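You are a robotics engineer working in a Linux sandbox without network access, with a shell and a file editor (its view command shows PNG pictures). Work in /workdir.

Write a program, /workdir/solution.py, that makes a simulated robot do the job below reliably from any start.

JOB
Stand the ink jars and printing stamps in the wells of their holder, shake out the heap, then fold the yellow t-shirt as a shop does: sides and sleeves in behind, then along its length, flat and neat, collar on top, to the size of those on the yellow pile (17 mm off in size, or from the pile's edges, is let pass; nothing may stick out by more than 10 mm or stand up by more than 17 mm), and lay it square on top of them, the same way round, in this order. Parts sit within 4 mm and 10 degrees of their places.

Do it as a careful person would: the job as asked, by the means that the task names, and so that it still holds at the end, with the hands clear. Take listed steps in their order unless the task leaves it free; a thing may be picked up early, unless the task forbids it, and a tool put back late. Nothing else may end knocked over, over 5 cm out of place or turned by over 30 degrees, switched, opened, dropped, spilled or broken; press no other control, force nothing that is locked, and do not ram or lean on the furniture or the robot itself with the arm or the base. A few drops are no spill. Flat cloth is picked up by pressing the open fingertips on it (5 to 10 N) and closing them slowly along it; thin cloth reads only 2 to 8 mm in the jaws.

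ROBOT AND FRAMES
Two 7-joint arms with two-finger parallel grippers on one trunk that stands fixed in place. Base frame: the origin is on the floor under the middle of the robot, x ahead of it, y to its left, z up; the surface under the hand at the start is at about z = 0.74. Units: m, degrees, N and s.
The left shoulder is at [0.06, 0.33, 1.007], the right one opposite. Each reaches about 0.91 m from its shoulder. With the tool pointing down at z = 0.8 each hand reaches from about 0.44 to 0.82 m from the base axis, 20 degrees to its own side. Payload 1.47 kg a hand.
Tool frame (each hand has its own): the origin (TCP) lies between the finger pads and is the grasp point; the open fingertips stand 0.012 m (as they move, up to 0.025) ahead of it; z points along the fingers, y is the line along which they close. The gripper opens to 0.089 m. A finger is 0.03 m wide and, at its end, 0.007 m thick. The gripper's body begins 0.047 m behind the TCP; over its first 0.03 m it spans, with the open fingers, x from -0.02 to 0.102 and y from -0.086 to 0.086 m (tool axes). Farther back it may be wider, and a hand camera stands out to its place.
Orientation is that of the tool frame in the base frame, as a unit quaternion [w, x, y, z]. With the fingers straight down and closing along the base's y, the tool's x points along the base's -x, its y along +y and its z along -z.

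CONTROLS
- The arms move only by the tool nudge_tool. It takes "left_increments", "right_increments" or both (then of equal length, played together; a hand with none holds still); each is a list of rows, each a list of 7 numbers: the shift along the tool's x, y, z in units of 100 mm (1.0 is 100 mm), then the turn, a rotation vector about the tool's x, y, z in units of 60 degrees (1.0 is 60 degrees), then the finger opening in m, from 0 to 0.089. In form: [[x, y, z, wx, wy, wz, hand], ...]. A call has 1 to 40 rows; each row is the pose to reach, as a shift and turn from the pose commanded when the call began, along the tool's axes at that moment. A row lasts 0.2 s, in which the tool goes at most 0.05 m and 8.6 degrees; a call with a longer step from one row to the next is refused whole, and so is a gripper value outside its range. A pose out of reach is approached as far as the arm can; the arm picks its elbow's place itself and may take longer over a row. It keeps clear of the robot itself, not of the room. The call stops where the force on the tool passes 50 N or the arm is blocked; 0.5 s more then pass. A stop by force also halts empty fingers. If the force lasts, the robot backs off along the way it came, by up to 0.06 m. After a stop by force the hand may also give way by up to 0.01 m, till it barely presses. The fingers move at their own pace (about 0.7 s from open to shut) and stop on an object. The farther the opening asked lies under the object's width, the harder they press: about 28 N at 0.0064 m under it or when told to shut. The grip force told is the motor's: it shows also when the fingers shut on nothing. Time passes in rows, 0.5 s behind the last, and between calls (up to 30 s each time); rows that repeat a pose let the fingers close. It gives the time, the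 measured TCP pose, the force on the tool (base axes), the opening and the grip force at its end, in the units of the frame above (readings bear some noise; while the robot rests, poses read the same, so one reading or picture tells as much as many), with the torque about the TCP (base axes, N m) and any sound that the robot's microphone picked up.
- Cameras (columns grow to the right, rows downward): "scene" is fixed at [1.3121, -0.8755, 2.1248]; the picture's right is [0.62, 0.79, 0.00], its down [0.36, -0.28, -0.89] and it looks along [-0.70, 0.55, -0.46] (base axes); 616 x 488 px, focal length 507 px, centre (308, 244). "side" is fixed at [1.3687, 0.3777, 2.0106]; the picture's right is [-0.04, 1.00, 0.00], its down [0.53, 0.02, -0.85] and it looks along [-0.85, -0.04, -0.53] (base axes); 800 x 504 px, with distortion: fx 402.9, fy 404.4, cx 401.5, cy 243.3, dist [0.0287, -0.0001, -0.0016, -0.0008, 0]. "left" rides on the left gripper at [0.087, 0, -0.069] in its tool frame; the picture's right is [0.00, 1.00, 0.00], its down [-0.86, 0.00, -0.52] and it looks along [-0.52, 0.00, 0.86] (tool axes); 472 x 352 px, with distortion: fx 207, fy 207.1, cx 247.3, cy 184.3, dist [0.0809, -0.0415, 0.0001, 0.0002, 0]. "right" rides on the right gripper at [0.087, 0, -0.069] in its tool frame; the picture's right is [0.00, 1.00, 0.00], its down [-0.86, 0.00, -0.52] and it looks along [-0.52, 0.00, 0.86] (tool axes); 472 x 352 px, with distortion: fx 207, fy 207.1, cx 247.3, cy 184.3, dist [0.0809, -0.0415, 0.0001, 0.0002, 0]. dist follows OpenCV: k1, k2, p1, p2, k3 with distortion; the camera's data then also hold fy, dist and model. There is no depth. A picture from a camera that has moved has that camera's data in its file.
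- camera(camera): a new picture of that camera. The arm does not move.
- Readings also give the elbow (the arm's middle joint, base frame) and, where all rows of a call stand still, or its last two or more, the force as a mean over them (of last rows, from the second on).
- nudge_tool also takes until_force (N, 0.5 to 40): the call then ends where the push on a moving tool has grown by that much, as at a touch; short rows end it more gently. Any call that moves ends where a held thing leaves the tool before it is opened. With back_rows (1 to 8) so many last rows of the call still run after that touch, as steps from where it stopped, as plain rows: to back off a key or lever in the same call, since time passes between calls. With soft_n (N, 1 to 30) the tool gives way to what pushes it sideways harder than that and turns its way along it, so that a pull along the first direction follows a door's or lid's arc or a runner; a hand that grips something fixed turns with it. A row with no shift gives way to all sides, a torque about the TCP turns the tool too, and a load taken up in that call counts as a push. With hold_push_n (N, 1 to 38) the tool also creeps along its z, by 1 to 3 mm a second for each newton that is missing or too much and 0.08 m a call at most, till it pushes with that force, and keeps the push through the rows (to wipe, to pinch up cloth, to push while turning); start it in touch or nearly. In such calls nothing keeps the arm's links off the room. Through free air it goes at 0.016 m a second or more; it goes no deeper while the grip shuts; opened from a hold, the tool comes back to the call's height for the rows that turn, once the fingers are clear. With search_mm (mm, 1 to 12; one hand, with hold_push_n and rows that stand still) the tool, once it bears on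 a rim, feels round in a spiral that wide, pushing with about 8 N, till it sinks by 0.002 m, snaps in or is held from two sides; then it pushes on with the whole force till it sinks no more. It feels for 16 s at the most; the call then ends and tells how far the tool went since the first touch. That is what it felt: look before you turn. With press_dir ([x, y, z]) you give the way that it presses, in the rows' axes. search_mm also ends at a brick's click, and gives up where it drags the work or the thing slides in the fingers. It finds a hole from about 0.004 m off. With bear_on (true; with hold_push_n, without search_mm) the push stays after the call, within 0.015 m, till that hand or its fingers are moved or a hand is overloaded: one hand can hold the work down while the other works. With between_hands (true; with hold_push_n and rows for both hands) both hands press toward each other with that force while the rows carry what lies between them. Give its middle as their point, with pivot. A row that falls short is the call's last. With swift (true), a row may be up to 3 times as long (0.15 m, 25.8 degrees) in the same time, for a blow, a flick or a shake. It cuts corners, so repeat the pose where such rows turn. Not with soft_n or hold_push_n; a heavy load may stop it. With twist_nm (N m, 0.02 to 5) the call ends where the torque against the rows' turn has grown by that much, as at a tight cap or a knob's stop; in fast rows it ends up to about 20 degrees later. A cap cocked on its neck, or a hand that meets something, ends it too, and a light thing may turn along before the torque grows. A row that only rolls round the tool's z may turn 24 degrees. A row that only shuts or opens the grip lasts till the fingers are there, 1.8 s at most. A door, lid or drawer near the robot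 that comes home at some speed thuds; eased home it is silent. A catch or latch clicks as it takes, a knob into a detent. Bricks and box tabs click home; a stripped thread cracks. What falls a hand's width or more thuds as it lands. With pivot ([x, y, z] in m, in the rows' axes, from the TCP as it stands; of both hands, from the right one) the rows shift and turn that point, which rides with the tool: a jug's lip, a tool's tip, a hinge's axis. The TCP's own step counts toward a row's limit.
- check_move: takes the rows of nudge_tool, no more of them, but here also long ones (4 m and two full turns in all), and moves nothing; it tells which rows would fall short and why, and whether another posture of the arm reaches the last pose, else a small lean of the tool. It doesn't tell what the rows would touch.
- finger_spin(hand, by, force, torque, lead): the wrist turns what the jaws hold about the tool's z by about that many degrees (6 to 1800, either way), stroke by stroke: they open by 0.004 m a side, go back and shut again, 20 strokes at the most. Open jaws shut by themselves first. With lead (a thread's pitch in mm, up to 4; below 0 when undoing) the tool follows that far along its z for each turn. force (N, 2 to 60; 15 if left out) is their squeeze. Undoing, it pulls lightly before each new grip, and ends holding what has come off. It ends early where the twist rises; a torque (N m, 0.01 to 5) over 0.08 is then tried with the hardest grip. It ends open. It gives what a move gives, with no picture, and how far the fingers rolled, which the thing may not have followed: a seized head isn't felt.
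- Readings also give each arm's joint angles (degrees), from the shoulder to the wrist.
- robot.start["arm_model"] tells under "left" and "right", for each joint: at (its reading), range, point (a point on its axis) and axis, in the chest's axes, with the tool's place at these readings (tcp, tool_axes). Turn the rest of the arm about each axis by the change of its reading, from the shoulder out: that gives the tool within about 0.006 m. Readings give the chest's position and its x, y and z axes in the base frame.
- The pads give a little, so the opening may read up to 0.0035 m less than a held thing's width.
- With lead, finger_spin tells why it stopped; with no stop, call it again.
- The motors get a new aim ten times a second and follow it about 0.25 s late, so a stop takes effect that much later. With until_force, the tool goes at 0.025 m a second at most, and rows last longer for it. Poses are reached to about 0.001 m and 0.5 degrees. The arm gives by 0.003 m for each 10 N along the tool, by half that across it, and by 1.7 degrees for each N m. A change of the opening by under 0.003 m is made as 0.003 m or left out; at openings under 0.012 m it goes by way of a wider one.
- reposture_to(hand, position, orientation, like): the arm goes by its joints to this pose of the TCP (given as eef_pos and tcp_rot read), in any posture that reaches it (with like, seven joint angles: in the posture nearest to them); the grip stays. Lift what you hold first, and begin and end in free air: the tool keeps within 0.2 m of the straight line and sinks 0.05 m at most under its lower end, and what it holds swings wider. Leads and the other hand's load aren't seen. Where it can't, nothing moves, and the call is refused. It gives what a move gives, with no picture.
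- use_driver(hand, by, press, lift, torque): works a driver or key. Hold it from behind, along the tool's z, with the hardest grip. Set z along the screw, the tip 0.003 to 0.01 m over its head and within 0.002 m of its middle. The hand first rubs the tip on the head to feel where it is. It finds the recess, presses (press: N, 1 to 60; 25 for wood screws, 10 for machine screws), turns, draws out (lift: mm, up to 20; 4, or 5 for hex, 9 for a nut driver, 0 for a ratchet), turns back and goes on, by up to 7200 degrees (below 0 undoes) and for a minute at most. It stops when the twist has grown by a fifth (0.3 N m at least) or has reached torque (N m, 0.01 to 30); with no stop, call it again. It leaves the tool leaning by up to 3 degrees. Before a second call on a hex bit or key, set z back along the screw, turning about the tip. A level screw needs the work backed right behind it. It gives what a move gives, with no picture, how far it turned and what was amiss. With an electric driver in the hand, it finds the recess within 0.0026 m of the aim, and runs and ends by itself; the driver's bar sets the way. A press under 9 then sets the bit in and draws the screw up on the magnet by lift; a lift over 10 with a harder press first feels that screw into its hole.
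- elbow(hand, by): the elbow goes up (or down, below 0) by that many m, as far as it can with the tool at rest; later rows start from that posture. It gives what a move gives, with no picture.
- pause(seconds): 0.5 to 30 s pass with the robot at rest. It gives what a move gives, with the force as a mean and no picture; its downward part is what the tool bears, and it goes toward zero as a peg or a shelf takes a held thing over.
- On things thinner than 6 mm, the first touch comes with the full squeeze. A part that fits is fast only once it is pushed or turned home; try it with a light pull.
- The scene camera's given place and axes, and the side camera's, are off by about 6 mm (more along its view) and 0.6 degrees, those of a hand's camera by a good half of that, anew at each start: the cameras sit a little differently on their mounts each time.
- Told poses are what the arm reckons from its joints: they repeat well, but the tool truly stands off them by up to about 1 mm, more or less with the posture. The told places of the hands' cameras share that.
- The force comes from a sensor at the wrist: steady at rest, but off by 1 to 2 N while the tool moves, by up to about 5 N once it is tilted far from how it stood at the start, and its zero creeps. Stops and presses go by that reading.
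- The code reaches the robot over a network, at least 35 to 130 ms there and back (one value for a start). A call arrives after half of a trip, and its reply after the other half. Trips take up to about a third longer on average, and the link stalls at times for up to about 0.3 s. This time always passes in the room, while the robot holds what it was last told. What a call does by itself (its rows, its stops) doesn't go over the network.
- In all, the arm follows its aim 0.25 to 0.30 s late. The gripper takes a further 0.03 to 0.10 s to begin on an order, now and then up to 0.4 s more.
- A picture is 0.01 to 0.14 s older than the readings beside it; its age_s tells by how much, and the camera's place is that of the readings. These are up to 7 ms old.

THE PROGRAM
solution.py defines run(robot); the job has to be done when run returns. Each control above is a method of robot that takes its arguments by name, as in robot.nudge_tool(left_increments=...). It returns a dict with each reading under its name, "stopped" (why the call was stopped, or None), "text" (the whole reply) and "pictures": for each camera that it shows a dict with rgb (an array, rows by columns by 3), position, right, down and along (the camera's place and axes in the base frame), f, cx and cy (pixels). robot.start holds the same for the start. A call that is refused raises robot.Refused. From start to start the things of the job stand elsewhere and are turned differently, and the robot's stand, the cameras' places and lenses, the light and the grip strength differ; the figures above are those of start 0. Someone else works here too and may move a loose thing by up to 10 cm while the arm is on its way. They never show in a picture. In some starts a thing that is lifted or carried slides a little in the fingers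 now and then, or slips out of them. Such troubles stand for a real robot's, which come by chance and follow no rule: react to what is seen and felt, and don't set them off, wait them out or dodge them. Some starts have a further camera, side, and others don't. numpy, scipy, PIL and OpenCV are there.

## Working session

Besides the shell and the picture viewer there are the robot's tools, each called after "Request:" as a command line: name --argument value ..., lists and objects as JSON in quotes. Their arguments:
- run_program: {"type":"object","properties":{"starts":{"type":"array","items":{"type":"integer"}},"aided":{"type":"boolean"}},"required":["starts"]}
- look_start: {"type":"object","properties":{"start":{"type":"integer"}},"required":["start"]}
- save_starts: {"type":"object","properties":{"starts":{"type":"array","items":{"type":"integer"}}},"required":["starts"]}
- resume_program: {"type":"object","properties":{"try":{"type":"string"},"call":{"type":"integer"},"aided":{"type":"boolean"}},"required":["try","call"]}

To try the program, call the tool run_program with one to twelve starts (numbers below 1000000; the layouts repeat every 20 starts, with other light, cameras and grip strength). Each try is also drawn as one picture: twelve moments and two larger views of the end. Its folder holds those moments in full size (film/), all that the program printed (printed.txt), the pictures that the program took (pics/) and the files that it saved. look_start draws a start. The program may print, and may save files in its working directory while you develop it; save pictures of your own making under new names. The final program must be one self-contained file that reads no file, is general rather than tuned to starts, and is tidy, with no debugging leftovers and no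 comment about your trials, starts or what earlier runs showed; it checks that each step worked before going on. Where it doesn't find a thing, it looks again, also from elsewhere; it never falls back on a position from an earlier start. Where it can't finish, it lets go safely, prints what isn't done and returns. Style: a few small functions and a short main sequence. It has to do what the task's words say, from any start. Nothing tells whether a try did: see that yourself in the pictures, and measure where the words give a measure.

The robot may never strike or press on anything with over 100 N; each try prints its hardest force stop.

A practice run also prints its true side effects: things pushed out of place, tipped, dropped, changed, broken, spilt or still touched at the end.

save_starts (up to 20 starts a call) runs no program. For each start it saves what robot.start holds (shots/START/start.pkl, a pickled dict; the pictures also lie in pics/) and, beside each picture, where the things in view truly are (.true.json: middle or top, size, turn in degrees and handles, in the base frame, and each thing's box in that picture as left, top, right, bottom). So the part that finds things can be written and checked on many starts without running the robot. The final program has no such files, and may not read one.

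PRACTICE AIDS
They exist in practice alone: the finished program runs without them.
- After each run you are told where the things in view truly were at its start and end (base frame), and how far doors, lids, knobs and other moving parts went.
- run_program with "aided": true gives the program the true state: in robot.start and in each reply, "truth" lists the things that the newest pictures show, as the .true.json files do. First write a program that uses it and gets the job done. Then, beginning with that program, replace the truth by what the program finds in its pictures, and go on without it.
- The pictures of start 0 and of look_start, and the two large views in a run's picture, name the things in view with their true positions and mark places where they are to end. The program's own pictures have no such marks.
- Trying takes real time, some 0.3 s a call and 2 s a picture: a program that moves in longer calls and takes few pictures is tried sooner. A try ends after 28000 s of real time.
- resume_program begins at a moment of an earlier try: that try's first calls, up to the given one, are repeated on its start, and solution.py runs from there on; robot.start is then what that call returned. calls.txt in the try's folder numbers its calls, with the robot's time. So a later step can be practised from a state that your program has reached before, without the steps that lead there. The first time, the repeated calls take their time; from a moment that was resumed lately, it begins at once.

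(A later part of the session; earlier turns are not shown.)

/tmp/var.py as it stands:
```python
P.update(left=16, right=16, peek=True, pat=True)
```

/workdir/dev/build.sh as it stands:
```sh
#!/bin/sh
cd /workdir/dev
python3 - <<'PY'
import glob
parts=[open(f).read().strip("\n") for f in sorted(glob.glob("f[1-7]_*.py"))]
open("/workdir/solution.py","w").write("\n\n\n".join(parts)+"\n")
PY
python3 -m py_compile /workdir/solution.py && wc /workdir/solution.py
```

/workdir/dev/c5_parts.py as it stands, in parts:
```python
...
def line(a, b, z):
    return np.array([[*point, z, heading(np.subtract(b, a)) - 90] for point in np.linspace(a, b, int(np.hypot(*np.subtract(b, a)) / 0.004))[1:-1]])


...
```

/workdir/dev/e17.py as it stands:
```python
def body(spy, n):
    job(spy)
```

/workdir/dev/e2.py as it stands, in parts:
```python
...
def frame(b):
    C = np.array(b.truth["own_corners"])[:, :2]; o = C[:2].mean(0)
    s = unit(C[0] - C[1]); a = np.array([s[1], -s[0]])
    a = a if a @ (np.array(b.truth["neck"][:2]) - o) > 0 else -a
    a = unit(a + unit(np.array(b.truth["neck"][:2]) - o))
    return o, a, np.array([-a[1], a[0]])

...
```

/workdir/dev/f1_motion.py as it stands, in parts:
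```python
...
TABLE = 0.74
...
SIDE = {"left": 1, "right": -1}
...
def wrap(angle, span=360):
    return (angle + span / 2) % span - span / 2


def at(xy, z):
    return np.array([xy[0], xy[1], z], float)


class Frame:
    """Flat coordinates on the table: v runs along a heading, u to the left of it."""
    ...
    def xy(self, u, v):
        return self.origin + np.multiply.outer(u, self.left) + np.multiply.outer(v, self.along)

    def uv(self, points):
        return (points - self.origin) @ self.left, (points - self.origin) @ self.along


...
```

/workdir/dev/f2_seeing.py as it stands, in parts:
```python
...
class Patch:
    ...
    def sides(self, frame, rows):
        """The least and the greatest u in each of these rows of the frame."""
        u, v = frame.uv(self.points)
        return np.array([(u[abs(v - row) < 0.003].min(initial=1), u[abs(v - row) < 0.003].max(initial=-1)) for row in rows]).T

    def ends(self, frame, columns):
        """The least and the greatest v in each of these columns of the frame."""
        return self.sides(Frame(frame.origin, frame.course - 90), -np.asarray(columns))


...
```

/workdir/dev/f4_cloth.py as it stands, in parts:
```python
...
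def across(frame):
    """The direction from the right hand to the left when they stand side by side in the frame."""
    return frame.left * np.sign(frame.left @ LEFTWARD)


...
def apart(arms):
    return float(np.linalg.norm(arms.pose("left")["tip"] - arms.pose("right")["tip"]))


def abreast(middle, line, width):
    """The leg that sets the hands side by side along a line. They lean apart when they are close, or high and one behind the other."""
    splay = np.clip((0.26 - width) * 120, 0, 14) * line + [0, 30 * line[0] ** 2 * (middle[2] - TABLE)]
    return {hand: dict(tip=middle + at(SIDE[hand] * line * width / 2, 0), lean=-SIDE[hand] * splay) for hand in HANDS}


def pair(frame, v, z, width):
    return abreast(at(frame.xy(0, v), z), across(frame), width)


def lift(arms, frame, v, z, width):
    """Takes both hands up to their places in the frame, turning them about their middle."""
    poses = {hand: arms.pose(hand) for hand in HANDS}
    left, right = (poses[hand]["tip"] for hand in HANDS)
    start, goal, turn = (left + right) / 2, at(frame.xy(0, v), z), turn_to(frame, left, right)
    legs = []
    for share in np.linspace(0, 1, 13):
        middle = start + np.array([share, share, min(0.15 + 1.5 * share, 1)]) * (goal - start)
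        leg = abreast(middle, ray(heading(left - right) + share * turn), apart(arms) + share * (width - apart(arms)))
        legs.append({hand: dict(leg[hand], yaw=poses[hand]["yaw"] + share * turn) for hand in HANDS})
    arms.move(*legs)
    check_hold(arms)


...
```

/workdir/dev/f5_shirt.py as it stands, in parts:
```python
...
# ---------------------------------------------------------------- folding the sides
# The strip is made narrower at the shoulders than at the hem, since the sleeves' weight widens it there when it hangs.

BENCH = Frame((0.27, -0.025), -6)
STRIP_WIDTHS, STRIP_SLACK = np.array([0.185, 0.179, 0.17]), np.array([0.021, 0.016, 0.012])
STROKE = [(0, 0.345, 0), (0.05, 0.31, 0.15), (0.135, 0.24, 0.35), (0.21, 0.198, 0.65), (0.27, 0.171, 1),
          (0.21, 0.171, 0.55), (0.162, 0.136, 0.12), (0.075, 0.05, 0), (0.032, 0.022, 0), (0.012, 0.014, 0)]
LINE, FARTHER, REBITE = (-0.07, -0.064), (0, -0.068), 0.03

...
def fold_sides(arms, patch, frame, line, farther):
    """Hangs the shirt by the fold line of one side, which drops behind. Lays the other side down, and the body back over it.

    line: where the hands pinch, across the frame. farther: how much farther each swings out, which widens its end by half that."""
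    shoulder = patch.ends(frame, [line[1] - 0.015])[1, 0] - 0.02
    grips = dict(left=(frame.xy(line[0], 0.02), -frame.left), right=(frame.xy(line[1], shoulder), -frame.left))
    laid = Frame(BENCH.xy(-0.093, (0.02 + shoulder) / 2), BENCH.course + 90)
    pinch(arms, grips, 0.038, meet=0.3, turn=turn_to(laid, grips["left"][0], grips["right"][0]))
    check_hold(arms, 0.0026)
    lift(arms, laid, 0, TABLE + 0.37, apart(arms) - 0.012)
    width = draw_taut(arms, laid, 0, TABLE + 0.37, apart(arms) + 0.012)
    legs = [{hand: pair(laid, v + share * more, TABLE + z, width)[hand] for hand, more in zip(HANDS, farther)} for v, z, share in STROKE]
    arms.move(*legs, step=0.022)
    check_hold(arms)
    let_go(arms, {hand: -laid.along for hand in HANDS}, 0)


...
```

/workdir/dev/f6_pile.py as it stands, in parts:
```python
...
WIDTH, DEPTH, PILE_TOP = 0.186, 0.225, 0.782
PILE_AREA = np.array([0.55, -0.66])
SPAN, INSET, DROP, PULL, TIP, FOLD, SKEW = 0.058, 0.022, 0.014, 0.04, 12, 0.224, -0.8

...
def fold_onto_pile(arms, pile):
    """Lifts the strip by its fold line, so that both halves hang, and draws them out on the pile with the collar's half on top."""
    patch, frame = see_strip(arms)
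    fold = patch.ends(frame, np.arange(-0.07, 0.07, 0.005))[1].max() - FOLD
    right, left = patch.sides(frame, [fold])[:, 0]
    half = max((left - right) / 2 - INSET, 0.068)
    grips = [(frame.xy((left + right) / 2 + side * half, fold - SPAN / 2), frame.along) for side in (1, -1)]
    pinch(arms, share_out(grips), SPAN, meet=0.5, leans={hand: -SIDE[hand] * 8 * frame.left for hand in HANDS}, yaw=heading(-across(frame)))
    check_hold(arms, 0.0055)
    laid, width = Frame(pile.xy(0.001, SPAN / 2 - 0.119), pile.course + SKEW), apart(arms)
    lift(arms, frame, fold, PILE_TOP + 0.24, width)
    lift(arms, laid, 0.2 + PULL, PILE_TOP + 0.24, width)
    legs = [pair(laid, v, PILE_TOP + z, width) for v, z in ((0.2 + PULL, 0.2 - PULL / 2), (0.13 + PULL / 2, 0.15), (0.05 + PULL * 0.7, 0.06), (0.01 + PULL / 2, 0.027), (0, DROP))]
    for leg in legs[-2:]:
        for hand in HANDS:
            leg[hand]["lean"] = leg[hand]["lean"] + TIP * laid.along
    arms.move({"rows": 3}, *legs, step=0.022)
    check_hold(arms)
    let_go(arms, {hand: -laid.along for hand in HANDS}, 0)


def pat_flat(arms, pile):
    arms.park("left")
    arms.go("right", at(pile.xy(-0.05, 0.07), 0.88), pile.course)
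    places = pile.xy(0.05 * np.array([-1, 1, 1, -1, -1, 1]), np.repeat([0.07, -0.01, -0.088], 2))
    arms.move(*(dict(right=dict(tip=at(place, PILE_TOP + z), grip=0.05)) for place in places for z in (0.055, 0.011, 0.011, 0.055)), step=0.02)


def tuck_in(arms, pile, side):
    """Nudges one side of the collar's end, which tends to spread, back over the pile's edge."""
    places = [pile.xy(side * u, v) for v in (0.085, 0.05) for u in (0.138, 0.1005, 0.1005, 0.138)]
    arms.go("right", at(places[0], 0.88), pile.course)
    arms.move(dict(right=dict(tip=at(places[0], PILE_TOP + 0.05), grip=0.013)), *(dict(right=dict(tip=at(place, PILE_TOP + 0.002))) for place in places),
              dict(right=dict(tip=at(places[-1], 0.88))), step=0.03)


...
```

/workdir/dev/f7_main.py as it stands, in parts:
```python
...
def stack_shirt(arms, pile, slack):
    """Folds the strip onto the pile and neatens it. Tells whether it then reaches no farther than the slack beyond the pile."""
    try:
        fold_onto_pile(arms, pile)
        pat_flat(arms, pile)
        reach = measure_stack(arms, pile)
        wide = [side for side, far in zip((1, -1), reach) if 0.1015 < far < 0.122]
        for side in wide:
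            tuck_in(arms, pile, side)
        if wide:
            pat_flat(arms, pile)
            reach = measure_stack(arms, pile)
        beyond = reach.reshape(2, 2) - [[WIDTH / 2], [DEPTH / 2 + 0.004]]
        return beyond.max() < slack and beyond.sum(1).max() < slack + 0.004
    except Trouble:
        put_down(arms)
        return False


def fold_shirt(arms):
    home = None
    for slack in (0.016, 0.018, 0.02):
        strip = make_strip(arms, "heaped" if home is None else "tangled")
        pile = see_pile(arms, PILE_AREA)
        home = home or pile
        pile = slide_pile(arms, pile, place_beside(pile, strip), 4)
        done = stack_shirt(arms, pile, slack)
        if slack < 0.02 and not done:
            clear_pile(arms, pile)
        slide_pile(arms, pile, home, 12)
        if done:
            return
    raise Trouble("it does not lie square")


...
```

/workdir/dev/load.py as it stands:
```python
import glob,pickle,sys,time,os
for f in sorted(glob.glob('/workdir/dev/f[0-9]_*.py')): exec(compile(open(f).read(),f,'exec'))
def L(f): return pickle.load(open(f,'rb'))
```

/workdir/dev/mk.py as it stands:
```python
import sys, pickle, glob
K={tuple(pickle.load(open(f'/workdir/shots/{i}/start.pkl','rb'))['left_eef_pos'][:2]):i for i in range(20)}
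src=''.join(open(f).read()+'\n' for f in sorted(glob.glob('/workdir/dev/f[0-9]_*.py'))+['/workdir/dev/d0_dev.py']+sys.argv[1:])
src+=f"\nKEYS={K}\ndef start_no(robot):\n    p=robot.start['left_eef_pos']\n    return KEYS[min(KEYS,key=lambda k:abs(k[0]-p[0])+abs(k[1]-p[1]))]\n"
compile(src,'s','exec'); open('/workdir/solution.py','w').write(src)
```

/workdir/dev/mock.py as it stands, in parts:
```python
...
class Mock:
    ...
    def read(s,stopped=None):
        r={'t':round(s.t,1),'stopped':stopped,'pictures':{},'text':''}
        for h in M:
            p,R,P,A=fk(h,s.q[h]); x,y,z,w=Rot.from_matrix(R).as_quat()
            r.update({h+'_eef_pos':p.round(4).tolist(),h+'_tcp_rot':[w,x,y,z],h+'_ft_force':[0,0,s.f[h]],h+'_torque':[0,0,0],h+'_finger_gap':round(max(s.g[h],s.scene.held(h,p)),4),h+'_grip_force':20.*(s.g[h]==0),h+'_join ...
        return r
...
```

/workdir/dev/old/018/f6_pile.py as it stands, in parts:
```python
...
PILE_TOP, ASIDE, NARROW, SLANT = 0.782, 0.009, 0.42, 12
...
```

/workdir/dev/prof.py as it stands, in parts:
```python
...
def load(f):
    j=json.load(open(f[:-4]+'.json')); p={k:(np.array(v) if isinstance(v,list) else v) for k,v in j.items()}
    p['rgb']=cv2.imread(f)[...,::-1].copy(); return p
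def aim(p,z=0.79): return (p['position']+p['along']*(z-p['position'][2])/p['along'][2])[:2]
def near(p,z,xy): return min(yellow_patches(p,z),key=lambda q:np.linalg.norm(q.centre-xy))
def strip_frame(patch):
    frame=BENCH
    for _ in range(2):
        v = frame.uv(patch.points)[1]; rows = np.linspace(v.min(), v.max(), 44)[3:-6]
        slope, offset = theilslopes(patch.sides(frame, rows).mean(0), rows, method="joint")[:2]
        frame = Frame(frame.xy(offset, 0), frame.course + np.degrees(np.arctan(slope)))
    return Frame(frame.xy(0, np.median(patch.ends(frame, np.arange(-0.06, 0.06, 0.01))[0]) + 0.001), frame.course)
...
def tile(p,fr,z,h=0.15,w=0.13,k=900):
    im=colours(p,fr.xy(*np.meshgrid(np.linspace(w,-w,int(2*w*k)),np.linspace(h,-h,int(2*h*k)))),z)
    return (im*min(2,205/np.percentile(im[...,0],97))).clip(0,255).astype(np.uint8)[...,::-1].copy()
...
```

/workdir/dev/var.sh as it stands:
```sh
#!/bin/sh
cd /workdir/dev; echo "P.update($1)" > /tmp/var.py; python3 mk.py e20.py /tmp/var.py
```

```bash
cd /workdir/dev; cut -c1-60 ../runs/031_start309/log.txt | grep "^  \[\|SNAP" | awk '{printf "%s %s %s | ", $1,$2,$3}'; echo; grep SNAP ../runs/031_start309/log.txt; python3 - <<'EOF'
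exec(open('/workdir/dev/load.py').read())
fs=sorted(glob.glob('../runs/031_start309/shot_*.pkl')); T=[L(f)['rgb'][...,::-1] for f in fs if 'hang' in f]+[L(f)['rgb'][...,::-1] for f in fs[-2:]]
cv2.imwrite('/tmp/h.png',cv2.resize(np.vstack([np.hstack(T[:2]),np.hstack(T[2:])]),None,fx=1.4,fy=1.4))
EOF
```

```text
[1 2s t=331.4 | [2 1s t=332.3 | SNAP 1 start | [4 2s t=333.6 | [5 4s t=336.1 | SNAP 2 start | [7 7s t=340.3 | [8 4s t=342.9 | [9 4s t=345.4 | [10 19s t=346.9 | [11 26s t=347.8 | [12 21s t=348.6 | [13 196s t=357.2 | [14 48s t=361.0 | [15 51s t=365.8 | SNAP 3 rawhangleft | SNAP 4 rawhangright | [18 73s t=371.9 | [19 17s t=374.7 | [20 2s t=376.1 | [21 1s t=377.2 | [22 3s t=379.7 | [23 2s t=381.5 | SNAP 5 start | [25 1s t=382.8 | [26 1s t=384.3 | SNAP 6 start | [28 1s t=385.9 | [29 27s t=394.7 | [30 23s t=401.1 | [31 1s t=402.8 | [32 2s t=404.7 | SNAP 7 start | [34 1s t=405.9 | [35 2s t=408.1 | SNAP 8 start | 
SNAP 1 start call 3 0.77 t 332.3 real 5
SNAP 2 start call 6 0.77 t 336.1 real 11
SNAP 3 rawhangleft call 16 1.059 t 365.8 real 391
SNAP 4 rawhangright call 17 1.059 t 365.8 real 394
SNAP 5 start call 24 0.817 t 381.5 real 492
SNAP 6 start call 27 0.817 t 384.3 real 495
SNAP 7 start call 33 0.813 t 404.7 real 551
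SNAP 8 start call 36 0.813 t 408.1 real 555
```

View /tmp/h.png

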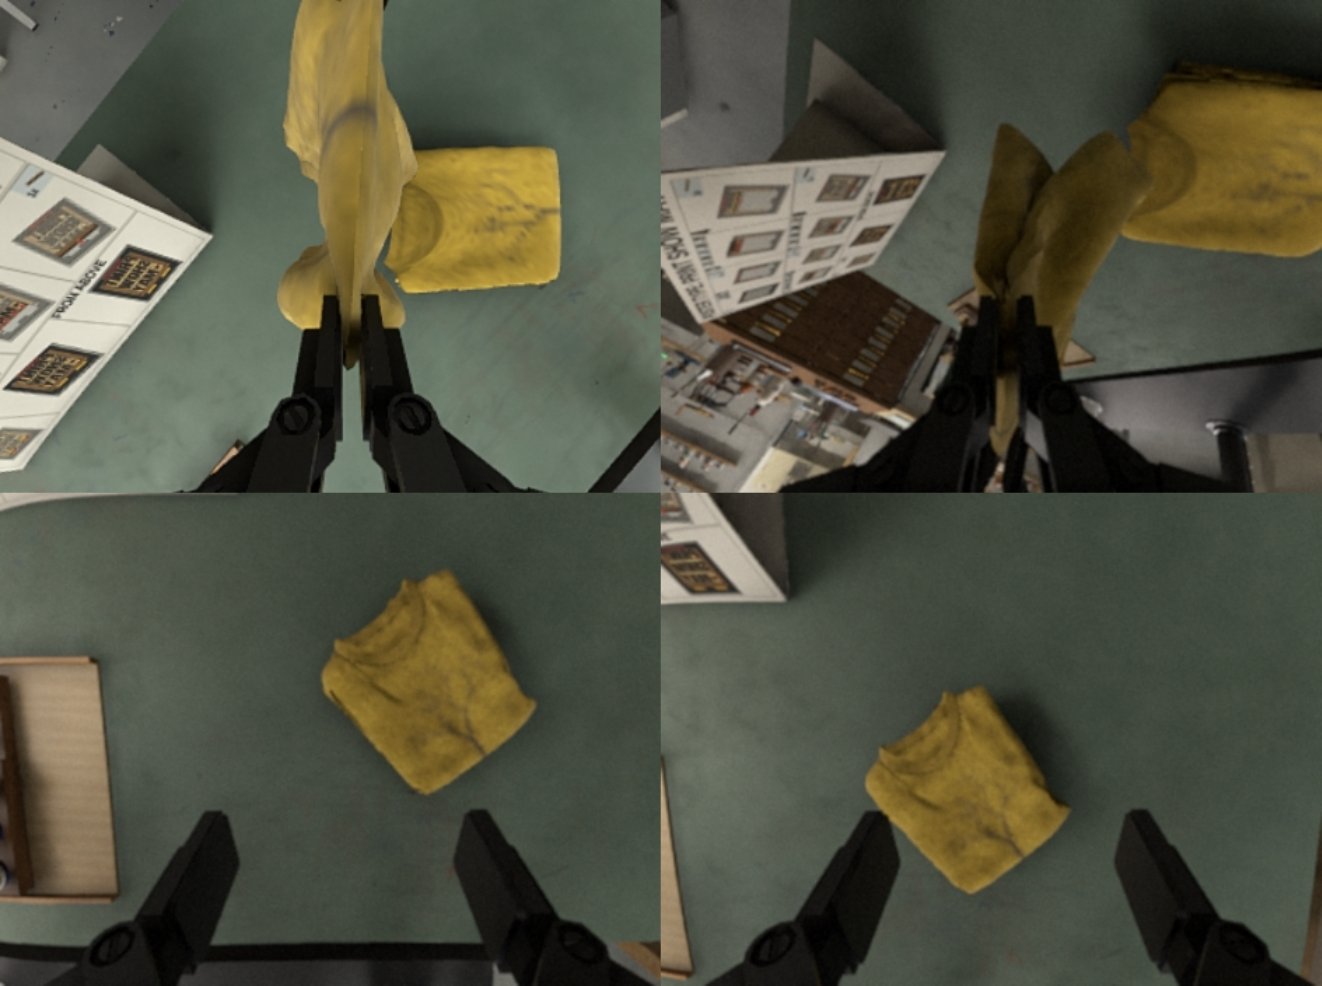

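```bash
cd /workdir/dev; cat > reg.py <<'EOF'
import sys
args=sys.argv[1:]; __name__='x'
exec(open('/workdir/dev/prof.py').read())
def neck(patch,fr):
    cols=np.arange(-0.1,0.1001,0.001); top=gaussian_filter1d(patch.ends(fr,cols)[1].clip(-0.2),2)
    mids=np.arange(-0.03,0.0301,0.001); W=(0.01,-0.5),(0.028,-0.5),(0.05,2),(0.066,-1)
    return mids[sum(w*np.interp(mids+s*o,cols,top) for s in (1,-1) for o,w in W).argmax()]
R=[]
for d in args:
    fs=sorted(glob.glob(d+'/pics/*right.png')); ps=[load(f) for f in fs]; zs=np.array([p['position'][2] for p in ps])
    ks=[i for i in range(1,len(ps)-2) if 1.2<zs[i]<1.27 and zs[i-1]<1.17 and zs[i+1]<1.17 and zs[i+2]<1.17 and aim(ps[i])[1]>-0.12 and aim(ps[i+1])[1]<-0.12]
    for k in ks:
        bare=ps[k-1]; pa=near(bare,0.774,aim(bare)); ce,sz,an=cv2.minAreaRect(pa.rim); an+=90*(sz[1]>sz[0]); an=wrap(an,180); fr=Frame(np.array(ce),an)
        sp=near(ps[k],0.748,aim(ps[k])); sf=strip_frame(sp); r,l=sp.sides(sf,[0.02,0.2,0.32,0.37]); c=neck(sp,sf)
        A,B=near(ps[k+1],0.792,fr.origin),near(ps[k+2],0.792,fr.origin); rows=[-0.095,0,0.04,0.075]; L_,R_=A.sides(fr,rows)[1],B.sides(fr,rows)[0]; C=(neck(A,fr)+neck(B,fr))/2
        row=1e3*np.array([l[0]-r[0],l[1]-r[1],l[2:].mean()-c,c-r[2:].mean(),L_[2:].mean()-C,C-R_[2:].mean(),L_[1]-R_[1],fr.uv(A.points)[0].max(),-fr.uv(B.points)[0].min(),C,c,fr.course/1e3])
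        R.append(row); print(d[8:].ljust(13),np.round(row).astype(int))
R=np.array(R); print('hem mid sl sr | FL FR W0 maxL maxR C c course'); print(R.mean(0).round(1)); print(R.std(0).round(1))
for y,xs in ((4,[2]),(5,[3]),(4,[0,1,2,3]),(5,[0,1,2,3]),(6,[0,1,2,3])):
    X=np.c_[R[:,xs]-R[:,xs].mean(0),np.ones(len(R))]; b=np.linalg.lstsq(X,R[:,y],rcond=None)[0]; print(y,xs,b.round(2),(R[:,y]-X@b).std().round(1))
y=R[:,7]+R[:,8]; X=np.c_[R[:,:4]-R[:,:4].mean(0),np.ones(len(R))]; b=np.linalg.lstsq(X,y,rcond=None)[0]; print('max',b.round(2),y.std(),(y-X@b).std())
EOF
python3 reg.py ../runs/02[2347]_*
```

```text
022_start0    [191 180  55 127  61 130 186  92 100  30  30   1]
022_start1    [192 168  46 112  72 116 184  96  99  22  30  15]
022_start10   [196 181  56 119  83 111 186  95 103  10  30  42]
022_start11   [196 176 112  58  91 104 182 100  97   9 -30  27]
022_start2    [186 169  46 120  75 120 183  96 100  21  30  36]
022_start4    [198 178  53 121  78 113 186  91 103  12  30  38]
022_start5    [191 171 109  55  74 117 181  96  97  21 -30  32]
022_start6    [181 185  55 127  85 114 192  97 109   7  30  12]
022_start7    [177 174  51 116  64 125 179  95  96  30  30  13]
022_start8    [183 173  52 117 118  87 194 111  97  -8  30  31]
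022_start9    [194 174 110  57 130  64 191 101  96 -30 -30  41]
023_start100  [193 171  46 125  80 111 183  92 102  11  30   4]
023_start101  [187 177  54 120 108  95 194 106 101  -4  30  20]
023_start102  [188 173  51 115  75 120 185  90 108  14  30  34]
023_start103  [186 174  54 122 101  99 191  97 105  -5  30  30]
023_start112  [178 188  57 124 100 104 199 102 104   0  30  26]
023_start113  [191 171 109  55  60 123 179  90  96  30 -30  27]
023_start114  [189 175  55 126 105 102 194 100 111  -6  30   2]
023_start115  [189 179  53 122  61 135 187  94 108  30  30  45]
023_start116  [175 175  47 124  61 128 180  95 100  30  30  45]
023_start117  [186 176  56 117 110  94 194 109  99  -3  30   0]
023_start118  [184 168  50 117  95  92 178  97  94   0  30  22]
023_start119  [188 176  53 116 129  59 181 100  90 -30  30  25]
024_start117  [184 171  51 121  91 103 187 101 102   4  30   5]
024_start119  [200 176  53 124  92 107 190 104  97  11  30  29]
024_start204  [188 185 115  58 108 101 201 107 104  -2 -30  42]
024_start205  [198 179 114  56  88 113 191 107  96  18 -30  34]
024_start207  [184 176  54 120  71 120 180  93 104  18  30  13]
024_start208  [183 171  49 123 102  91 183  98  96  -5  30  29]
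024_start210  [196 171  51 119  90 117 199 111 101  20  30  42]
024_start211  [190 170  51 115 111 118 213 119 115   6  30  29]
024_start212  [193 178  54 116  93 104 189 100  99   6  30  22]
027_start300  [197 172  51 123  96 104 202 103 105   6  30   1]
027_start301  [193 169  53 121  60 124 185  91  97  30  30  15]
027_start302  [185 173  52 120  92  98 182  96  96   3  30  35]
027_start303  [188 175  57 121  97 108 188 109  99  10  30  29]
027_start304  [189 175  56 121  62 125 184  93  97  30  30  34]
027_start305  [196 178 115  58  98  94 195  99 103   0 -30  34]
027_start306  [188 174  50 115 122  61 178  93  92 -30  30  17]
027_start307  [184 176  54 117 112  79 188 104  90  -9  30  14]
027_start308  [186 177  53 118  83 117 197 100 107  14  30  28]
027_start309  [186 172  49 116 104  96 187 106  99   0  30  42]
027_start310  [183 178  56 119  97  94 183  97  97   0  30  42]
027_start311  [183 177  51 120  60 129 183  94 100  30  30  30]
hem mid sl sr | FL FR W0 maxL maxR C c course
[188.5 175.1  61.8 109.9  89.7 106.  188.   99.3 100.3   7.8  20.5  25.7]
[ 5.8  4.3 22.  23.4 19.3 17.5  7.5  6.4  5.2 15.9 21.9 13. ]
4 [2] [8.000e-02 8.972e+01] 19.2
5 [3] [1.00e-01 1.06e+02] 17.4
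4 [0, 1, 2, 3] [ 5.000e-02  7.500e-01 -5.600e-01 -5.800e-01  8.972e+01] 19.1
5 [0, 1, 2, 3] [  0.11  -0.39   0.62   0.67 106.  ] 17.2
6 [0, 1, 2, 3] [3.2000e-01 4.7000e-01 9.0000e-02 1.1000e-01 1.8802e+02] 6.9
max [1.6000e-01 3.9000e-01 4.0000e-02 8.0000e-02 1.9954e+02] 8.71304544723869 8.490820755391383
```

```bash
cd /workdir/dev; sed -i 's/top=gaussian_filter1d(patch.ends(fr,cols)\[1\].clip(-0.2),2)/top=patch.ends(fr,cols)[1]; top=gaussian_filter1d(top.clip(top.max()-0.025),2)/; s/np.arange(-0.03,0.0301,0.001)/np.arange(-0.02,0.0201,0.001)/' reg.py; python3 reg.py ../runs/02[2347]_*
```

```text
022_start0    [191 180 105  77 102  89 186  92 100 -10 -20   1]
022_start1    [192 168  71  87  78 111 184  96  99  17   5  15]
022_start10   [196 181  90  85  99  95 186  95 103  -6  -4  42]
022_start11   [196 176  84  86  91 104 182 100  97   9  -2  27]
022_start2    [186 169  84  82  87 107 183  96 100   8  -8  36]
022_start4    [198 178  98  76  95  96 186  91 103  -5 -15  38]
022_start5    [191 171  76  88  88 103 181  96  97   7   3  32]
022_start6    [181 185 104  78 106  93 192  97 109 -14 -19  12]
022_start7    [177 174  96  71 103  86 179  95  96  -9 -15  13]
022_start8    [183 173  96  73 118  87 194 111  97  -8 -14  31]
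022_start9    [194 174  86  81  90 104 191 101  96  10  -6  41]
023_start100  [193 171  96  75  98  92 183  92 102  -7 -20   4]
023_start101  [187 177  88  86 108  95 194 106 101  -4  -4  20]
023_start102  [188 173  85  81  91 104 185  90 108  -2  -4  34]
023_start103  [186 174  97  79 101  99 191  97 105  -5 -13  30]
023_start112  [178 188  95  86 100 104 199 102 104   0  -8  26]
023_start113  [191 171  86  78  92  91 179  90  96  -2  -7  27]
023_start114  [189 175  93  88 105 102 194 100 111  -6  -8   2]
023_start115  [189 179  98  77  95 100 187  94 108  -4 -15  45]
023_start116  [175 175  89  82  89  99 180  95 100   2 -12  45]
023_start117  [186 176  94  79 110  94 194 109  99  -3  -8   0]
023_start118  [184 168  86  81  90  97 178  97  94   5  -6  22]
023_start119  [188 176  66 103  79 109 181 100  90  20  17  25]
024_start117  [184 171  91  81  91 103 187 101 102   4 -10   5]
024_start119  [200 176  96  81  92 107 190 104  97  11 -13  29]
024_start204  [188 185  92  81 108 101 201 107 104  -2  -7  42]
024_start205  [198 179  73  97  88 113 191 107  96  18  11  34]
024_start207  [184 176  91  83  82 109 180  93 104   7  -7  13]
024_start208  [183 171  99  73 102  91 183  98  96  -5 -20  29]
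024_start210  [196 171  77  93  90 117 199 111 101  20   4  42]
024_start211  [190 170  83  83 111 118 213 119 115   6  -2  29]
024_start212  [193 178  96  74  93 104 189 100  99   6 -12  22]
027_start300  [197 172  85  89  96 104 202 103 105   6  -4   1]
027_start301  [193 169  95  79  96  88 185  91  97  -6 -12  15]
027_start302  [185 173  94  78  92  98 182  96  96   3 -12  35]
027_start303  [188 175  85  93  97 108 188 109  99  10   2  29]
027_start304  [189 175  99  78 103  85 184  93  97 -10 -13  34]
027_start305  [196 178  94  79  98  94 195  99 103   0  -9  34]
027_start306  [188 174  80  85  84  99 178  93  92   8   0  17]
027_start307  [184 176  91  80  94  98 188 104  90  10  -7  14]
027_start308  [186 177  95  76 104  96 197 100 107  -6 -12  28]
027_start309  [186 172  92  73 104  96 187 106  99   0 -13  42]
027_start310  [183 178  93  82  97  94 183  97  97   0  -7  42]
027_start311  [183 177  80  91  91  99 183  94 100   0   1  30]
hem mid sl sr | FL FR W0 maxL maxR C c course
[188.5 175.1  89.7  82.   96.2  99.6 188.   99.3 100.3   1.3  -7.4  25.7]
[ 5.8  4.3  8.4  6.5  8.5  7.8  7.5  6.4  5.2  8.3  7.9 13. ]
4 [2] [ 0.63 96.17] 6.7
5 [3] [ 0.77 99.56] 6.0
4 [0, 1, 2, 3] [-9.000e-02  1.400e-01  5.700e-01 -4.000e-02  9.617e+01] 6.7
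5 [0, 1, 2, 3] [ 0.18  0.1  -0.4   0.32 99.56] 5.6
6 [0, 1, 2, 3] [2.8000e-01 4.2000e-01 1.5000e-01 1.7000e-01 1.8802e+02] 6.9
max [7.0000e-02 2.4000e-01 1.8000e-01 2.9000e-01 1.9954e+02] 8.71304544723869 8.492525751878897
```

```bash
cd /workdir/dev; sh var.sh "left=22, right=22, half=0.063, lean=11, z0=0.03"
```

```text
(no output)
```

Request:
resume_program --try "027_start309" --call 180 --aided true

```text
start 309: the program ran to its end; ended at 378 s after 24 calls; force stops 0; side effects: tee pile was pushed out of place; picture: runs/032_start309/film.png
truly, at the start (base frame, m): fabric ink jar middle [0.315, 0.128, 0.775], turned -90.0 degrees; fabric ink jar middle [0.383, 0.14, 0.775], turned -90.0 degrees; fabric ink jar middle [0.451, 0.128, 0.775], turned -90.0 degrees; printing stamp middle [0.516, 0.133, 0.767], turned -90.0 degrees; printing stamp middle [0.572, 0.133, 0.767], turned -90.0 degrees; yellow t-shirt middle [0.317, -0.151, 0.772], its own corners (two of the hem, then the upper outer ends) [[0.396, -0.147, 0.741], [0.324, -0.156, 0.741], [0.268, -0.053, 0.741], [0.372, -0.228, 0.741]], the middle of its top edge [0.233, -0.129, 0.745], 21% lying open; ink holder middle [0.44, 0.246, 0.757], turned -90.0 degrees; ink board middle [0.44, 0.188, 0.748], turned -90.0 degrees
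truly, at the end (base frame, m): fabric ink jar middle [0.318, 0.243, 0.781], turned -90.0 degrees; fabric ink jar middle [0.38, 0.244, 0.781], turned -89.0 degrees; fabric ink jar middle [0.442, 0.243, 0.781], turned -90.0 degrees; printing stamp middle [0.503, 0.245, 0.773], turned -91.0 degrees; printing stamp middle [0.558, 0.245, 0.773], turned -89.0 degrees; yellow t-shirt middle [0.559, -0.342, 0.796], its own corners (two of the hem, then the upper outer ends) [[0.623, -0.263, 0.79], [0.644, -0.3, 0.793], [0.561, -0.278, 0.796], [0.597, -0.329, 0.794]], the middle of its top edge [0.647, -0.279, 0.784], 26% lying open; folded yellow t-shirt middle [0.564, -0.335, 0.771], turned -49.0 degrees; folded yellow t-shirt middle [0.56, -0.341, 0.75], turned -51.0 degrees; ink holder middle [0.437, 0.245, 0.757], turned -90.0 degrees; ink board middle [0.439, 0.187, 0.748], turned -90.0 degrees
gaps [0.0067, 0.0075] w 0.167
L 89 91 93 93 95 R 83 84 87 91 95 W 172 175 180 184 190 max 191 v -115 109
top 0.817 corners -87 -100 -101 89 79 99 81 -103 own 16 92 -26 83 45 35 -17 29
```

```bash
cd /workdir/dev; cat > xv.py <<'EOF'
import sys
args=sys.argv[1:]; __name__='x'
exec(open('/workdir/dev/prof.py').read())
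T=[]
for d in args:
    fs=sorted(glob.glob(d+'/shot_*.pkl')); a,b=L(fs[-2]),L(fs[-1]); pl=[x for f in fs for x in L(f)['all'] or [] if 'folded' in x['name'] and x['centre'][2]>0.76][-1]; fr=Frame(pl['centre'][:2],wrap(pl['yaw']+90))
    A,B=tile(a,fr,0.792,0.14,0.13,1700),tile(b,fr,0.792,0.14,0.13,1700); h=A.shape[1]//2; t=np.hstack([A[:,:h],B[:,h:]]); c=np.array(t.shape[1::-1])/2
    cv2.rectangle(t,np.int32(c-[.0945*1700,.1145*1700]),np.int32(c+[.0945*1700,.1145*1700]),(255,255,255),1); cv2.putText(t,d[8:],(3,14),0,0.5,(255,255,255),1); T.append(t)
cv2.imwrite('/tmp/x.png',np.hstack(T))
EOF
python3 xv.py ../runs/031_start309 ../runs/032_start309; grep "^  \[" ../runs/032_start309/log.txt | sed -n 5,16p | cut -c1-330; grep TEXT ../runs/032_start309/log.txt
```

```text
  [7 3s t=340.2 ] R[0.4604,-0.1065,0.8946] g0.0887 F[-0.1,0.7,0.3] T[-0.13,-0.02,-0.01] q[19,0,7,132,14,43,113]
  [8 2s t=342.9 ] L[0.4752,0.0264,0.9016] g0.0653 F[0.0,0.2,-0.2] T[-0.02,0.01,0.01] q[-2,11,36,119,4,47,-66]
  [9 1s t=344.7 ] L[0.4745,0.0251,0.8033] g0.0575 F[0.3,-0.2,-0.1] T[0.04,0.05,0.0] q[3,23,32,123,-4,33,-62] R[0.4598,-0.1079,0.8035] g0.0585 F[0.5,0.7,0.1] T[-0.11,0.07,0.02] q[24,11,3,136,18,29,108]
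  [10 6s t=346.1 ] L[0.4756,0.0254,0.7672] g0.0575 F[-0.6,-0.6,4.2] T[-0.01,0.13,0.01] q[4,28,29,123,-6,28,-61] R[0.4609,-0.1067,0.767] g0.0585 F[-0.8,0.0,4.1] T[-0.08,0.05,0.0] q[22,16,5,136,22,23,104]
  [11 7s t=347.0 ] L[0.4758,0.025,0.767] g0.058 F[-1.2,0.7,5.8] T[0.07,0.14,0.0] q[4,28,29,123,-6,28,-61] R[0.4613,-0.1066,0.7667] g0.0587 F[-1.2,-0.5,6.2] T[-0.09,0.18,0.02] q[22,17,5,136,22,23,104]
  [12 33s t=350.7 ] L[0.4767,0.0255,0.7707] g0.0067 F[0.1,-0.1,5.5] T[0.06,0.01,0.01] q[4,27,29,123,-6,28,-61] R[0.462,-0.1072,0.771] g0.0075 F[0.0,1.0,7.1] T[-0.11,-0.03,-0.01] q[22,16,5,136,22,23,104]
  [13 28s t=354.5 ] L[0.4761,0.0329,1.0467] g0.0065 F[0.1,-2.1,-0.4] T[0.0,0.04,-0.01] q[-55,-9,73,113,48,69,-96] R[0.458,-0.1191,1.0458] g0.0075 F[-0.1,2.5,-0.4] T[-0.05,-0.05,-0.05] q[3,-16,9,128,42,62,91]
  [14 27s t=358.6 ] L[0.6339,-0.1755,1.0505] g0.006 F[0.5,-0.9,-0.6] T[0.1,0.04,-0.02] q[19,38,31,70,-19,41,0] R[0.7216,-0.2943,1.049] g0.0073 F[-0.3,0.8,-0.7] T[-0.03,0.05,-0.03] q[-9,43,3,47,28,91,43]
  [15 37s t=364.6 ] L[0.4498,-0.34,0.8254] g0.006 F[0.3,0.3,0.2] T[-0.01,0.03,-0.04] q[58,64,13,47,-32,56,28] R[0.5399,-0.4443,0.8246] g0.0073 F[-0.4,0.4,0.5] T[-0.05,-0.04,-0.04] q[-16,20,-4,116,24,54,13]
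  [16 10s t=367.2 ] L[0.4425,-0.3487,0.8705] g0.0648 F[0.0,-0.2,-0.1] T[0.03,-0.01,0.01] q[59,61,13,47,-32,58,28] R[0.5301,-0.4501,0.871] g0.0653 F[-0.2,0.5,0.1] T[-0.08,-0.04,-0.01] q[-16,14,-6,115,22,59,15]
  [17 2s t=368.8 ] L[0.4453,-0.343,0.9074] g0.0648 F[0.3,-0.2,-0.1] T[0.02,0.04,0.0] q[46,49,22,68,-25,38,24] R[0.5302,-0.4498,0.9103] g0.0653 F[-0.2,0.7,-0.1] T[-0.1,-0.03,-0.01] q[-16,11,-6,113,20,65,17]
  [18 1s t=370.0 ] R[0.5305,-0.4474,0.9055] g0.0887 F[-0.3,0.4,0.3] T[-0.07,-0.05,-0.01] q[-16,12,-6,113,21,64,17]
```

View /tmp/x.png

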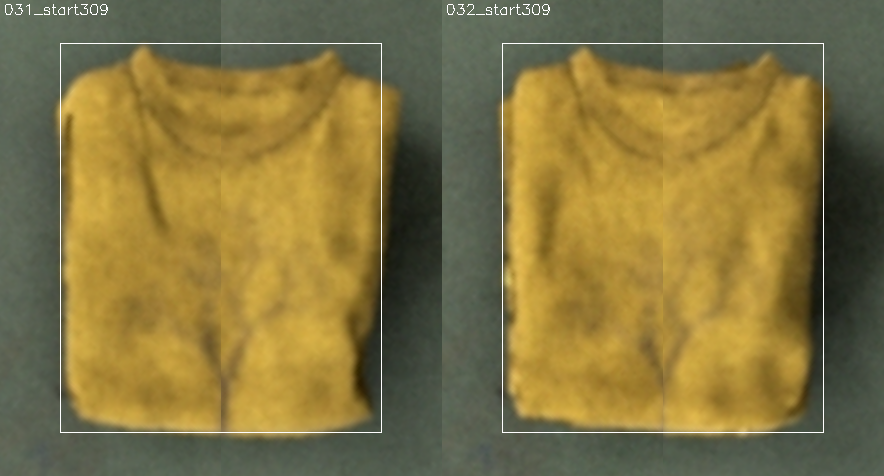

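```bash
cd /workdir/dev; python3 - <<'EOF'
def sub(f,a,b):
    s=open(f).read(); assert s.count(a)==1,(f,a,s.count(a)); open(f,'w').write(s.replace(a,b))
f='f4_cloth.py'
sub(f,'''def abreast(middle, line, width):
    """The leg that sets the hands side by side along a line. They lean apart when they are close, or high and one behind the other."""
    splay = np.clip((0.26 - width) * 120, 0, 14) * line + [0, 30 * line[0] ** 2 * (middle[2] - TABLE)]
''','''def abreast(middle, line, width, inward=0):
    """The leg that sets the hands side by side along a line. They lean apart when they are close, or high and one behind the other.

    inward: by how many more degrees their fingers point inwards once they are clear of the table."""
    height = middle[2] - TABLE
    splay = (np.clip((0.26 - width) * 120, 0, 14) + inward * np.clip((height - 0.055) / 0.08, 0, 1)) * line + [0, 30 * line[0] ** 2 * height]
''')
sub(f,'''def pair(frame, v, z, width):
    return abreast(at(frame.xy(0, v), z), across(frame), width)
''','''def pair(frame, v, z, width, inward=0):
    return abreast(at(frame.xy(0, v), z), across(frame), width, inward)
''')
sub(f,'def lift(arms, frame, v, z, width):','def lift(arms, frame, v, z, width, inward=0):')
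sub(f,'apart(arms) + share * (width - apart(arms)))','apart(arms) + share * (width - apart(arms)), inward)')
f='f5_shirt.py'
sub(f,'''# The strip is made narrower at the shoulders than at the hem, since the sleeves' weight widens it there when it hangs.
''','''# The strip is made a little narrower than the pile, since its folds open when it hangs.
''')
sub(f,'np.array([0.185, 0.179, 0.17]), np.array([0.021, 0.016, 0.012])','np.array([0.174, 0.171, 0.173]), np.array([0.014, 0.013, 0.013])')
sub(f,'(-0.07, -0.064), (0, -0.068), 0.03','(-0.066, -0.064), (-0.038, -0.064), 0.03')
sub(f,'farther: how much farther each swings out, which widens its end by half that.','farther: how much farther each swings out, which widens its end.')
f='f6_pile.py'
sub(f,'SPAN, INSET, DROP, PULL, TIP, FOLD, SKEW = 0.058, 0.022, 0.014, 0.04, 12, 0.224, -0.8','SPAN, ASIDE, DROP, PULL, TIP, INWARD, FOLD, SKEW = 0.058, 0.063, 0.014, 0.04, 12, 20, 0.215, -0.8')
sub(f,'''    """Lifts the strip by its fold line, so that both halves hang, and draws them out on the pile with the collar's half on top."""
''','''    """Lifts the strip by its fold line, so that both halves hang, and draws them out on the pile with the collar's half on top.

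    The fingers point inwards meanwhile, which keeps the hanging sleeves from swinging out."""
''')
sub(f,'''    right, left = patch.sides(frame, [fold])[:, 0]
    half = max((left - right) / 2 - INSET, 0.068)
    grips = [(frame.xy((left + right) / 2 + side * half, fold - SPAN / 2), frame.along) for side in (1, -1)]
''','''    grips = [(frame.xy(patch.sides(frame, [fold]).mean() + side * ASIDE, fold - SPAN / 2), frame.along) for side in (1, -1)]
''')
sub(f,'-SIDE[hand] * 8 * frame.left','-SIDE[hand] * 11 * frame.left')
sub(f,'SPAN / 2 - 0.119','SPAN / 2 - 0.113')
sub(f,'lift(arms, frame, fold, PILE_TOP + 0.24, width)','lift(arms, frame, fold, PILE_TOP + 0.24, width, INWARD)')
sub(f,'lift(arms, laid, 0.2 + PULL, PILE_TOP + 0.24, width)','lift(arms, laid, 0.2 + PULL, PILE_TOP + 0.24, width, INWARD)')
sub(f,'''    legs = [pair(laid, v, PILE_TOP + z, width) for v, z in ((0.2 + PULL, 0.2 - PULL / 2), (0.13 + PULL / 2, 0.15), (0.05 + PULL * 0.7, 0.06), (0.01 + PULL / 2, 0.027), (0, DROP))]
''','''    path = (0.2 + PULL, 0.2 - PULL / 2), (0.13 + PULL / 2, 0.15), (0.05 + PULL * 0.7, 0.06), (0.01 + PULL / 2, 0.027), (0, DROP)
    legs = [pair(laid, v, PILE_TOP + z, width, INWARD) for v, z in path]
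''')
sub(f,'np.repeat([0.07, -0.01, -0.088], 2)','np.repeat([0.065, -0.01, -0.084], 2)')
sub(f,'pile.xy(-0.05, 0.07), 0.88','pile.xy(-0.05, 0.065), 0.88')
sub(f,'for v in (0.085, 0.05) for u in','for v in (0.082, 0.052, 0.022) for u in')
f='f7_main.py'
sub(f,'if 0.1015 < far < 0.122','if 0.1005 < far < 0.115')
sub(f,'[[WIDTH / 2], [DEPTH / 2 + 0.004]]','[[WIDTH / 2], [DEPTH / 2]]')
sub(f,'beyond.sum(1).max() < slack + 0.004','beyond.sum(1).max() < slack + 0.002')
sub(f,'(0.016, 0.018, 0.02)','(0.012, 0.015, 0.02)')
EOF
python3 mk.py e17.py; cat m5.py | head -30; for k in 0 1 2; do python3 m5.py $k 2>&1 | tail -3; done
```

```text
import sys,os; sys.path[:0]=['/workdir/dev','/workdir']
from mock import *
import solution as S
os.makedirs('/tmp/m',exist_ok=True); os.chdir('/tmp/m')
def place(P,o,head,z=0.745):
    a=base.ray(head); s=base.ray(head+90); return np.array([[*(np.array(o)+u*s+v*a),z] for u,v in P])
half=[(.155,0),(.155,.26),(.20,.245),(.245,.337),(.16,.385),(.05,.425),(.02,.41)]
full=half+[(-u,v) for u,v in half[::-1]]
Ash=[(.155,0),(.155,.245),(.25,.26),(.25,.3),(-.25,.3),(-.25,.26),(-.155,.245),(-.155,0)]
PILE=[(.092,-.11),(.092,.095),(.05,.11),(0,.095),(-.05,.11),(-.092,.095),(-.092,-.11)]
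PILES=[(.643,-.699,-16),(.593,-.759,-1),(.489,-.662,-22),(.657,-.641,-12),(.529,-.639,28),(.594,-.614,-31),(.449,-.675,-18),(.657,-.69,18),(.556,-.661,32),(.69,-.718,-16),(.45,-.6,14),(.596,-.623,-28),(.69,-.61,-31),(.451,-.678,-16),(.46,-.76,34)]
class Sc:
    def __init__(s,k): s.k=k; s.shakes=0; s.st='heap'; s.pile=S.Frame(PILES[k][:2],PILES[k][2]); s.up=k%2==0
    def held(s,h,p): return .007
    def show(s):
        if S.LAST[0] in 'ABFSP': s.st=S.LAST[0]
        st=s.st; B=S.BENCH
        P,o,hd={'heap':([(0,0),(.09,.11),(0,.24),(-.1,.1)],(.385,-.255),121),'A':(Ash,(.56,-.2),180) if s.k%2==0 or s.shakes<2 else (Ash,(.33,-.19),0),'B':(full,(.705,-.154),190) if s.k%2==0 else (full,(.27,-.109),-10),
          'F':([(min(u,.094),w) for u,w in full],B.origin,B.course),'S':([(np.clip(u,-.094,.094),w) for u,w in full],B.origin,B.course),'P':(PILE,s.pile.origin,s.pile.course)}[st]
        return [(place(P,o,hd),(150,115,25)),(place(PILE,s.pile.origin,s.pile.course,0.775),(150,115,25))],[]
S.calibrate=S.find_holder=S.seat_parts=lambda *a:None
S.is_face_up=lambda *a: sc.up or sc.shakes>1
_so=S.shake_out
def so(*a): r=_so(*a); sc.shakes+=1; return r
S.shake_out=so

_pp=S.push_pile
def pp(arms,a,b,s): _pp(arms,a,b,s); sc.pile=b; print('  push',S.show(a),S.show(b))
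S.push_pile=pp
S.STRIP_SLACK=np.array([.05,.05,.05]); S.VARS={}
  MOCK 72 clearance 0.017 {'left': [0.48, 0.02, 0.77], 'right': [0.47, -0.11, 0.77]}
  push F(0.5734,-0.3399,39.1) F(0.6451,-0.6995,-15.9)
  time 217
  MOCK 100 clearance 0.017 {'left': [0.48, 0.02, 0.77], 'right': [0.47, -0.11, 0.77]}
  push F(0.4926,-0.3357,28.8) F(0.5949,-0.7590,-1.1)
  time 278
  MOCK 72 clearance 0.017 {'left': [0.48, 0.02, 0.77], 'right': [0.47, -0.11, 0.77]}
  push F(0.4900,-0.3303,23.2) F(0.4915,-0.6628,-21.8)
  time 212
```

```bash
cd /workdir/dev; sh build.sh; mkdir -p old/033; cp f[1-7]_*.py old/033/; diff old/solution_027.py ../solution.py | grep '^>' | cut -c1-170
```

```text
 1146  7373 59301 /workdir/solution.py
> def abreast(middle, line, width, inward=0):
>     """The leg that sets the hands side by side along a line. They lean apart when they are close, or high and one behind the other.
> 
>     inward: by how many more degrees their fingers point inwards once they are clear of the table."""
>     height = middle[2] - TABLE
>     splay = (np.clip((0.26 - width) * 120, 0, 14) + inward * np.clip((height - 0.055) / 0.08, 0, 1)) * line + [0, 30 * line[0] ** 2 * height]
> def pair(frame, v, z, width, inward=0):
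>     return abreast(at(frame.xy(0, v), z), across(frame), width, inward)
> def lift(arms, frame, v, z, width, inward=0):
>         leg = abreast(middle, ray(heading(left - right) + share * turn), apart(arms) + share * (width - apart(arms)), inward)
> # The strip is made a little narrower than the pile, since its folds open when it hangs.
> STRIP_WIDTHS, STRIP_SLACK = np.array([0.174, 0.171, 0.173]), np.array([0.014, 0.013, 0.013])
> LINE, FARTHER, REBITE = (-0.066, -0.064), (-0.038, -0.064), 0.03
>     line: where the hands pinch, across the frame. farther: how much farther each swings out, which widens its end."""
> SPAN, ASIDE, DROP, PULL, TIP, INWARD, FOLD, SKEW = 0.058, 0.063, 0.014, 0.04, 12, 20, 0.215, -0.8
>     """Lifts the strip by its fold line, so that both halves hang, and draws them out on the pile with the collar's half on top.
> 
>     The fingers point inwards meanwhile, which keeps the hanging sleeves from swinging out."""
>     grips = [(frame.xy(patch.sides(frame, [fold]).mean() + side * ASIDE, fold - SPAN / 2), frame.along) for side in (1, -1)]
>     pinch(arms, share_out(grips), SPAN, meet=0.5, leans={hand: -SIDE[hand] * 11 * frame.left for hand in HANDS}, yaw=heading(-across(frame)))
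>     laid, width = Frame(pile.xy(0.001, SPAN / 2 - 0.113), pile.course + SKEW), apart(arms)
>     lift(arms, frame, fold, PILE_TOP + 0.24, width, INWARD)
>     lift(arms, laid, 0.2 + PULL, PILE_TOP + 0.24, width, INWARD)
>     path = (0.2 + PULL, 0.2 - PULL / 2), (0.13 + PULL / 2, 0.15), (0.05 + PULL * 0.7, 0.06), (0.01 + PULL / 2, 0.027), (0, DROP)
>     legs = [pair(laid, v, PILE_TOP + z, width, INWARD) for v, z in path]
>     arms.go("right", at(pile.xy(-0.05, 0.065), 0.88), pile.course)
>     places = pile.xy(0.05 * np.array([-1, 1, 1, -1, -1, 1]), np.repeat([0.065, -0.01, -0.084], 2))
>     places = [pile.xy(side * u, v) for v in (0.082, 0.052, 0.022) for u in (0.138, 0.1005, 0.1005, 0.138)]
>         wide = [side for side, far in zip((1, -1), reach) if 0.1005 < far < 0.115]
>         beyond = reach.reshape(2, 2) - [[WIDTH / 2], [DEPTH / 2]]
>         return beyond.max() < slack and beyond.sum(1).max() < slack + 0.002
>     for slack in (0.012, 0.015, 0.02):
```

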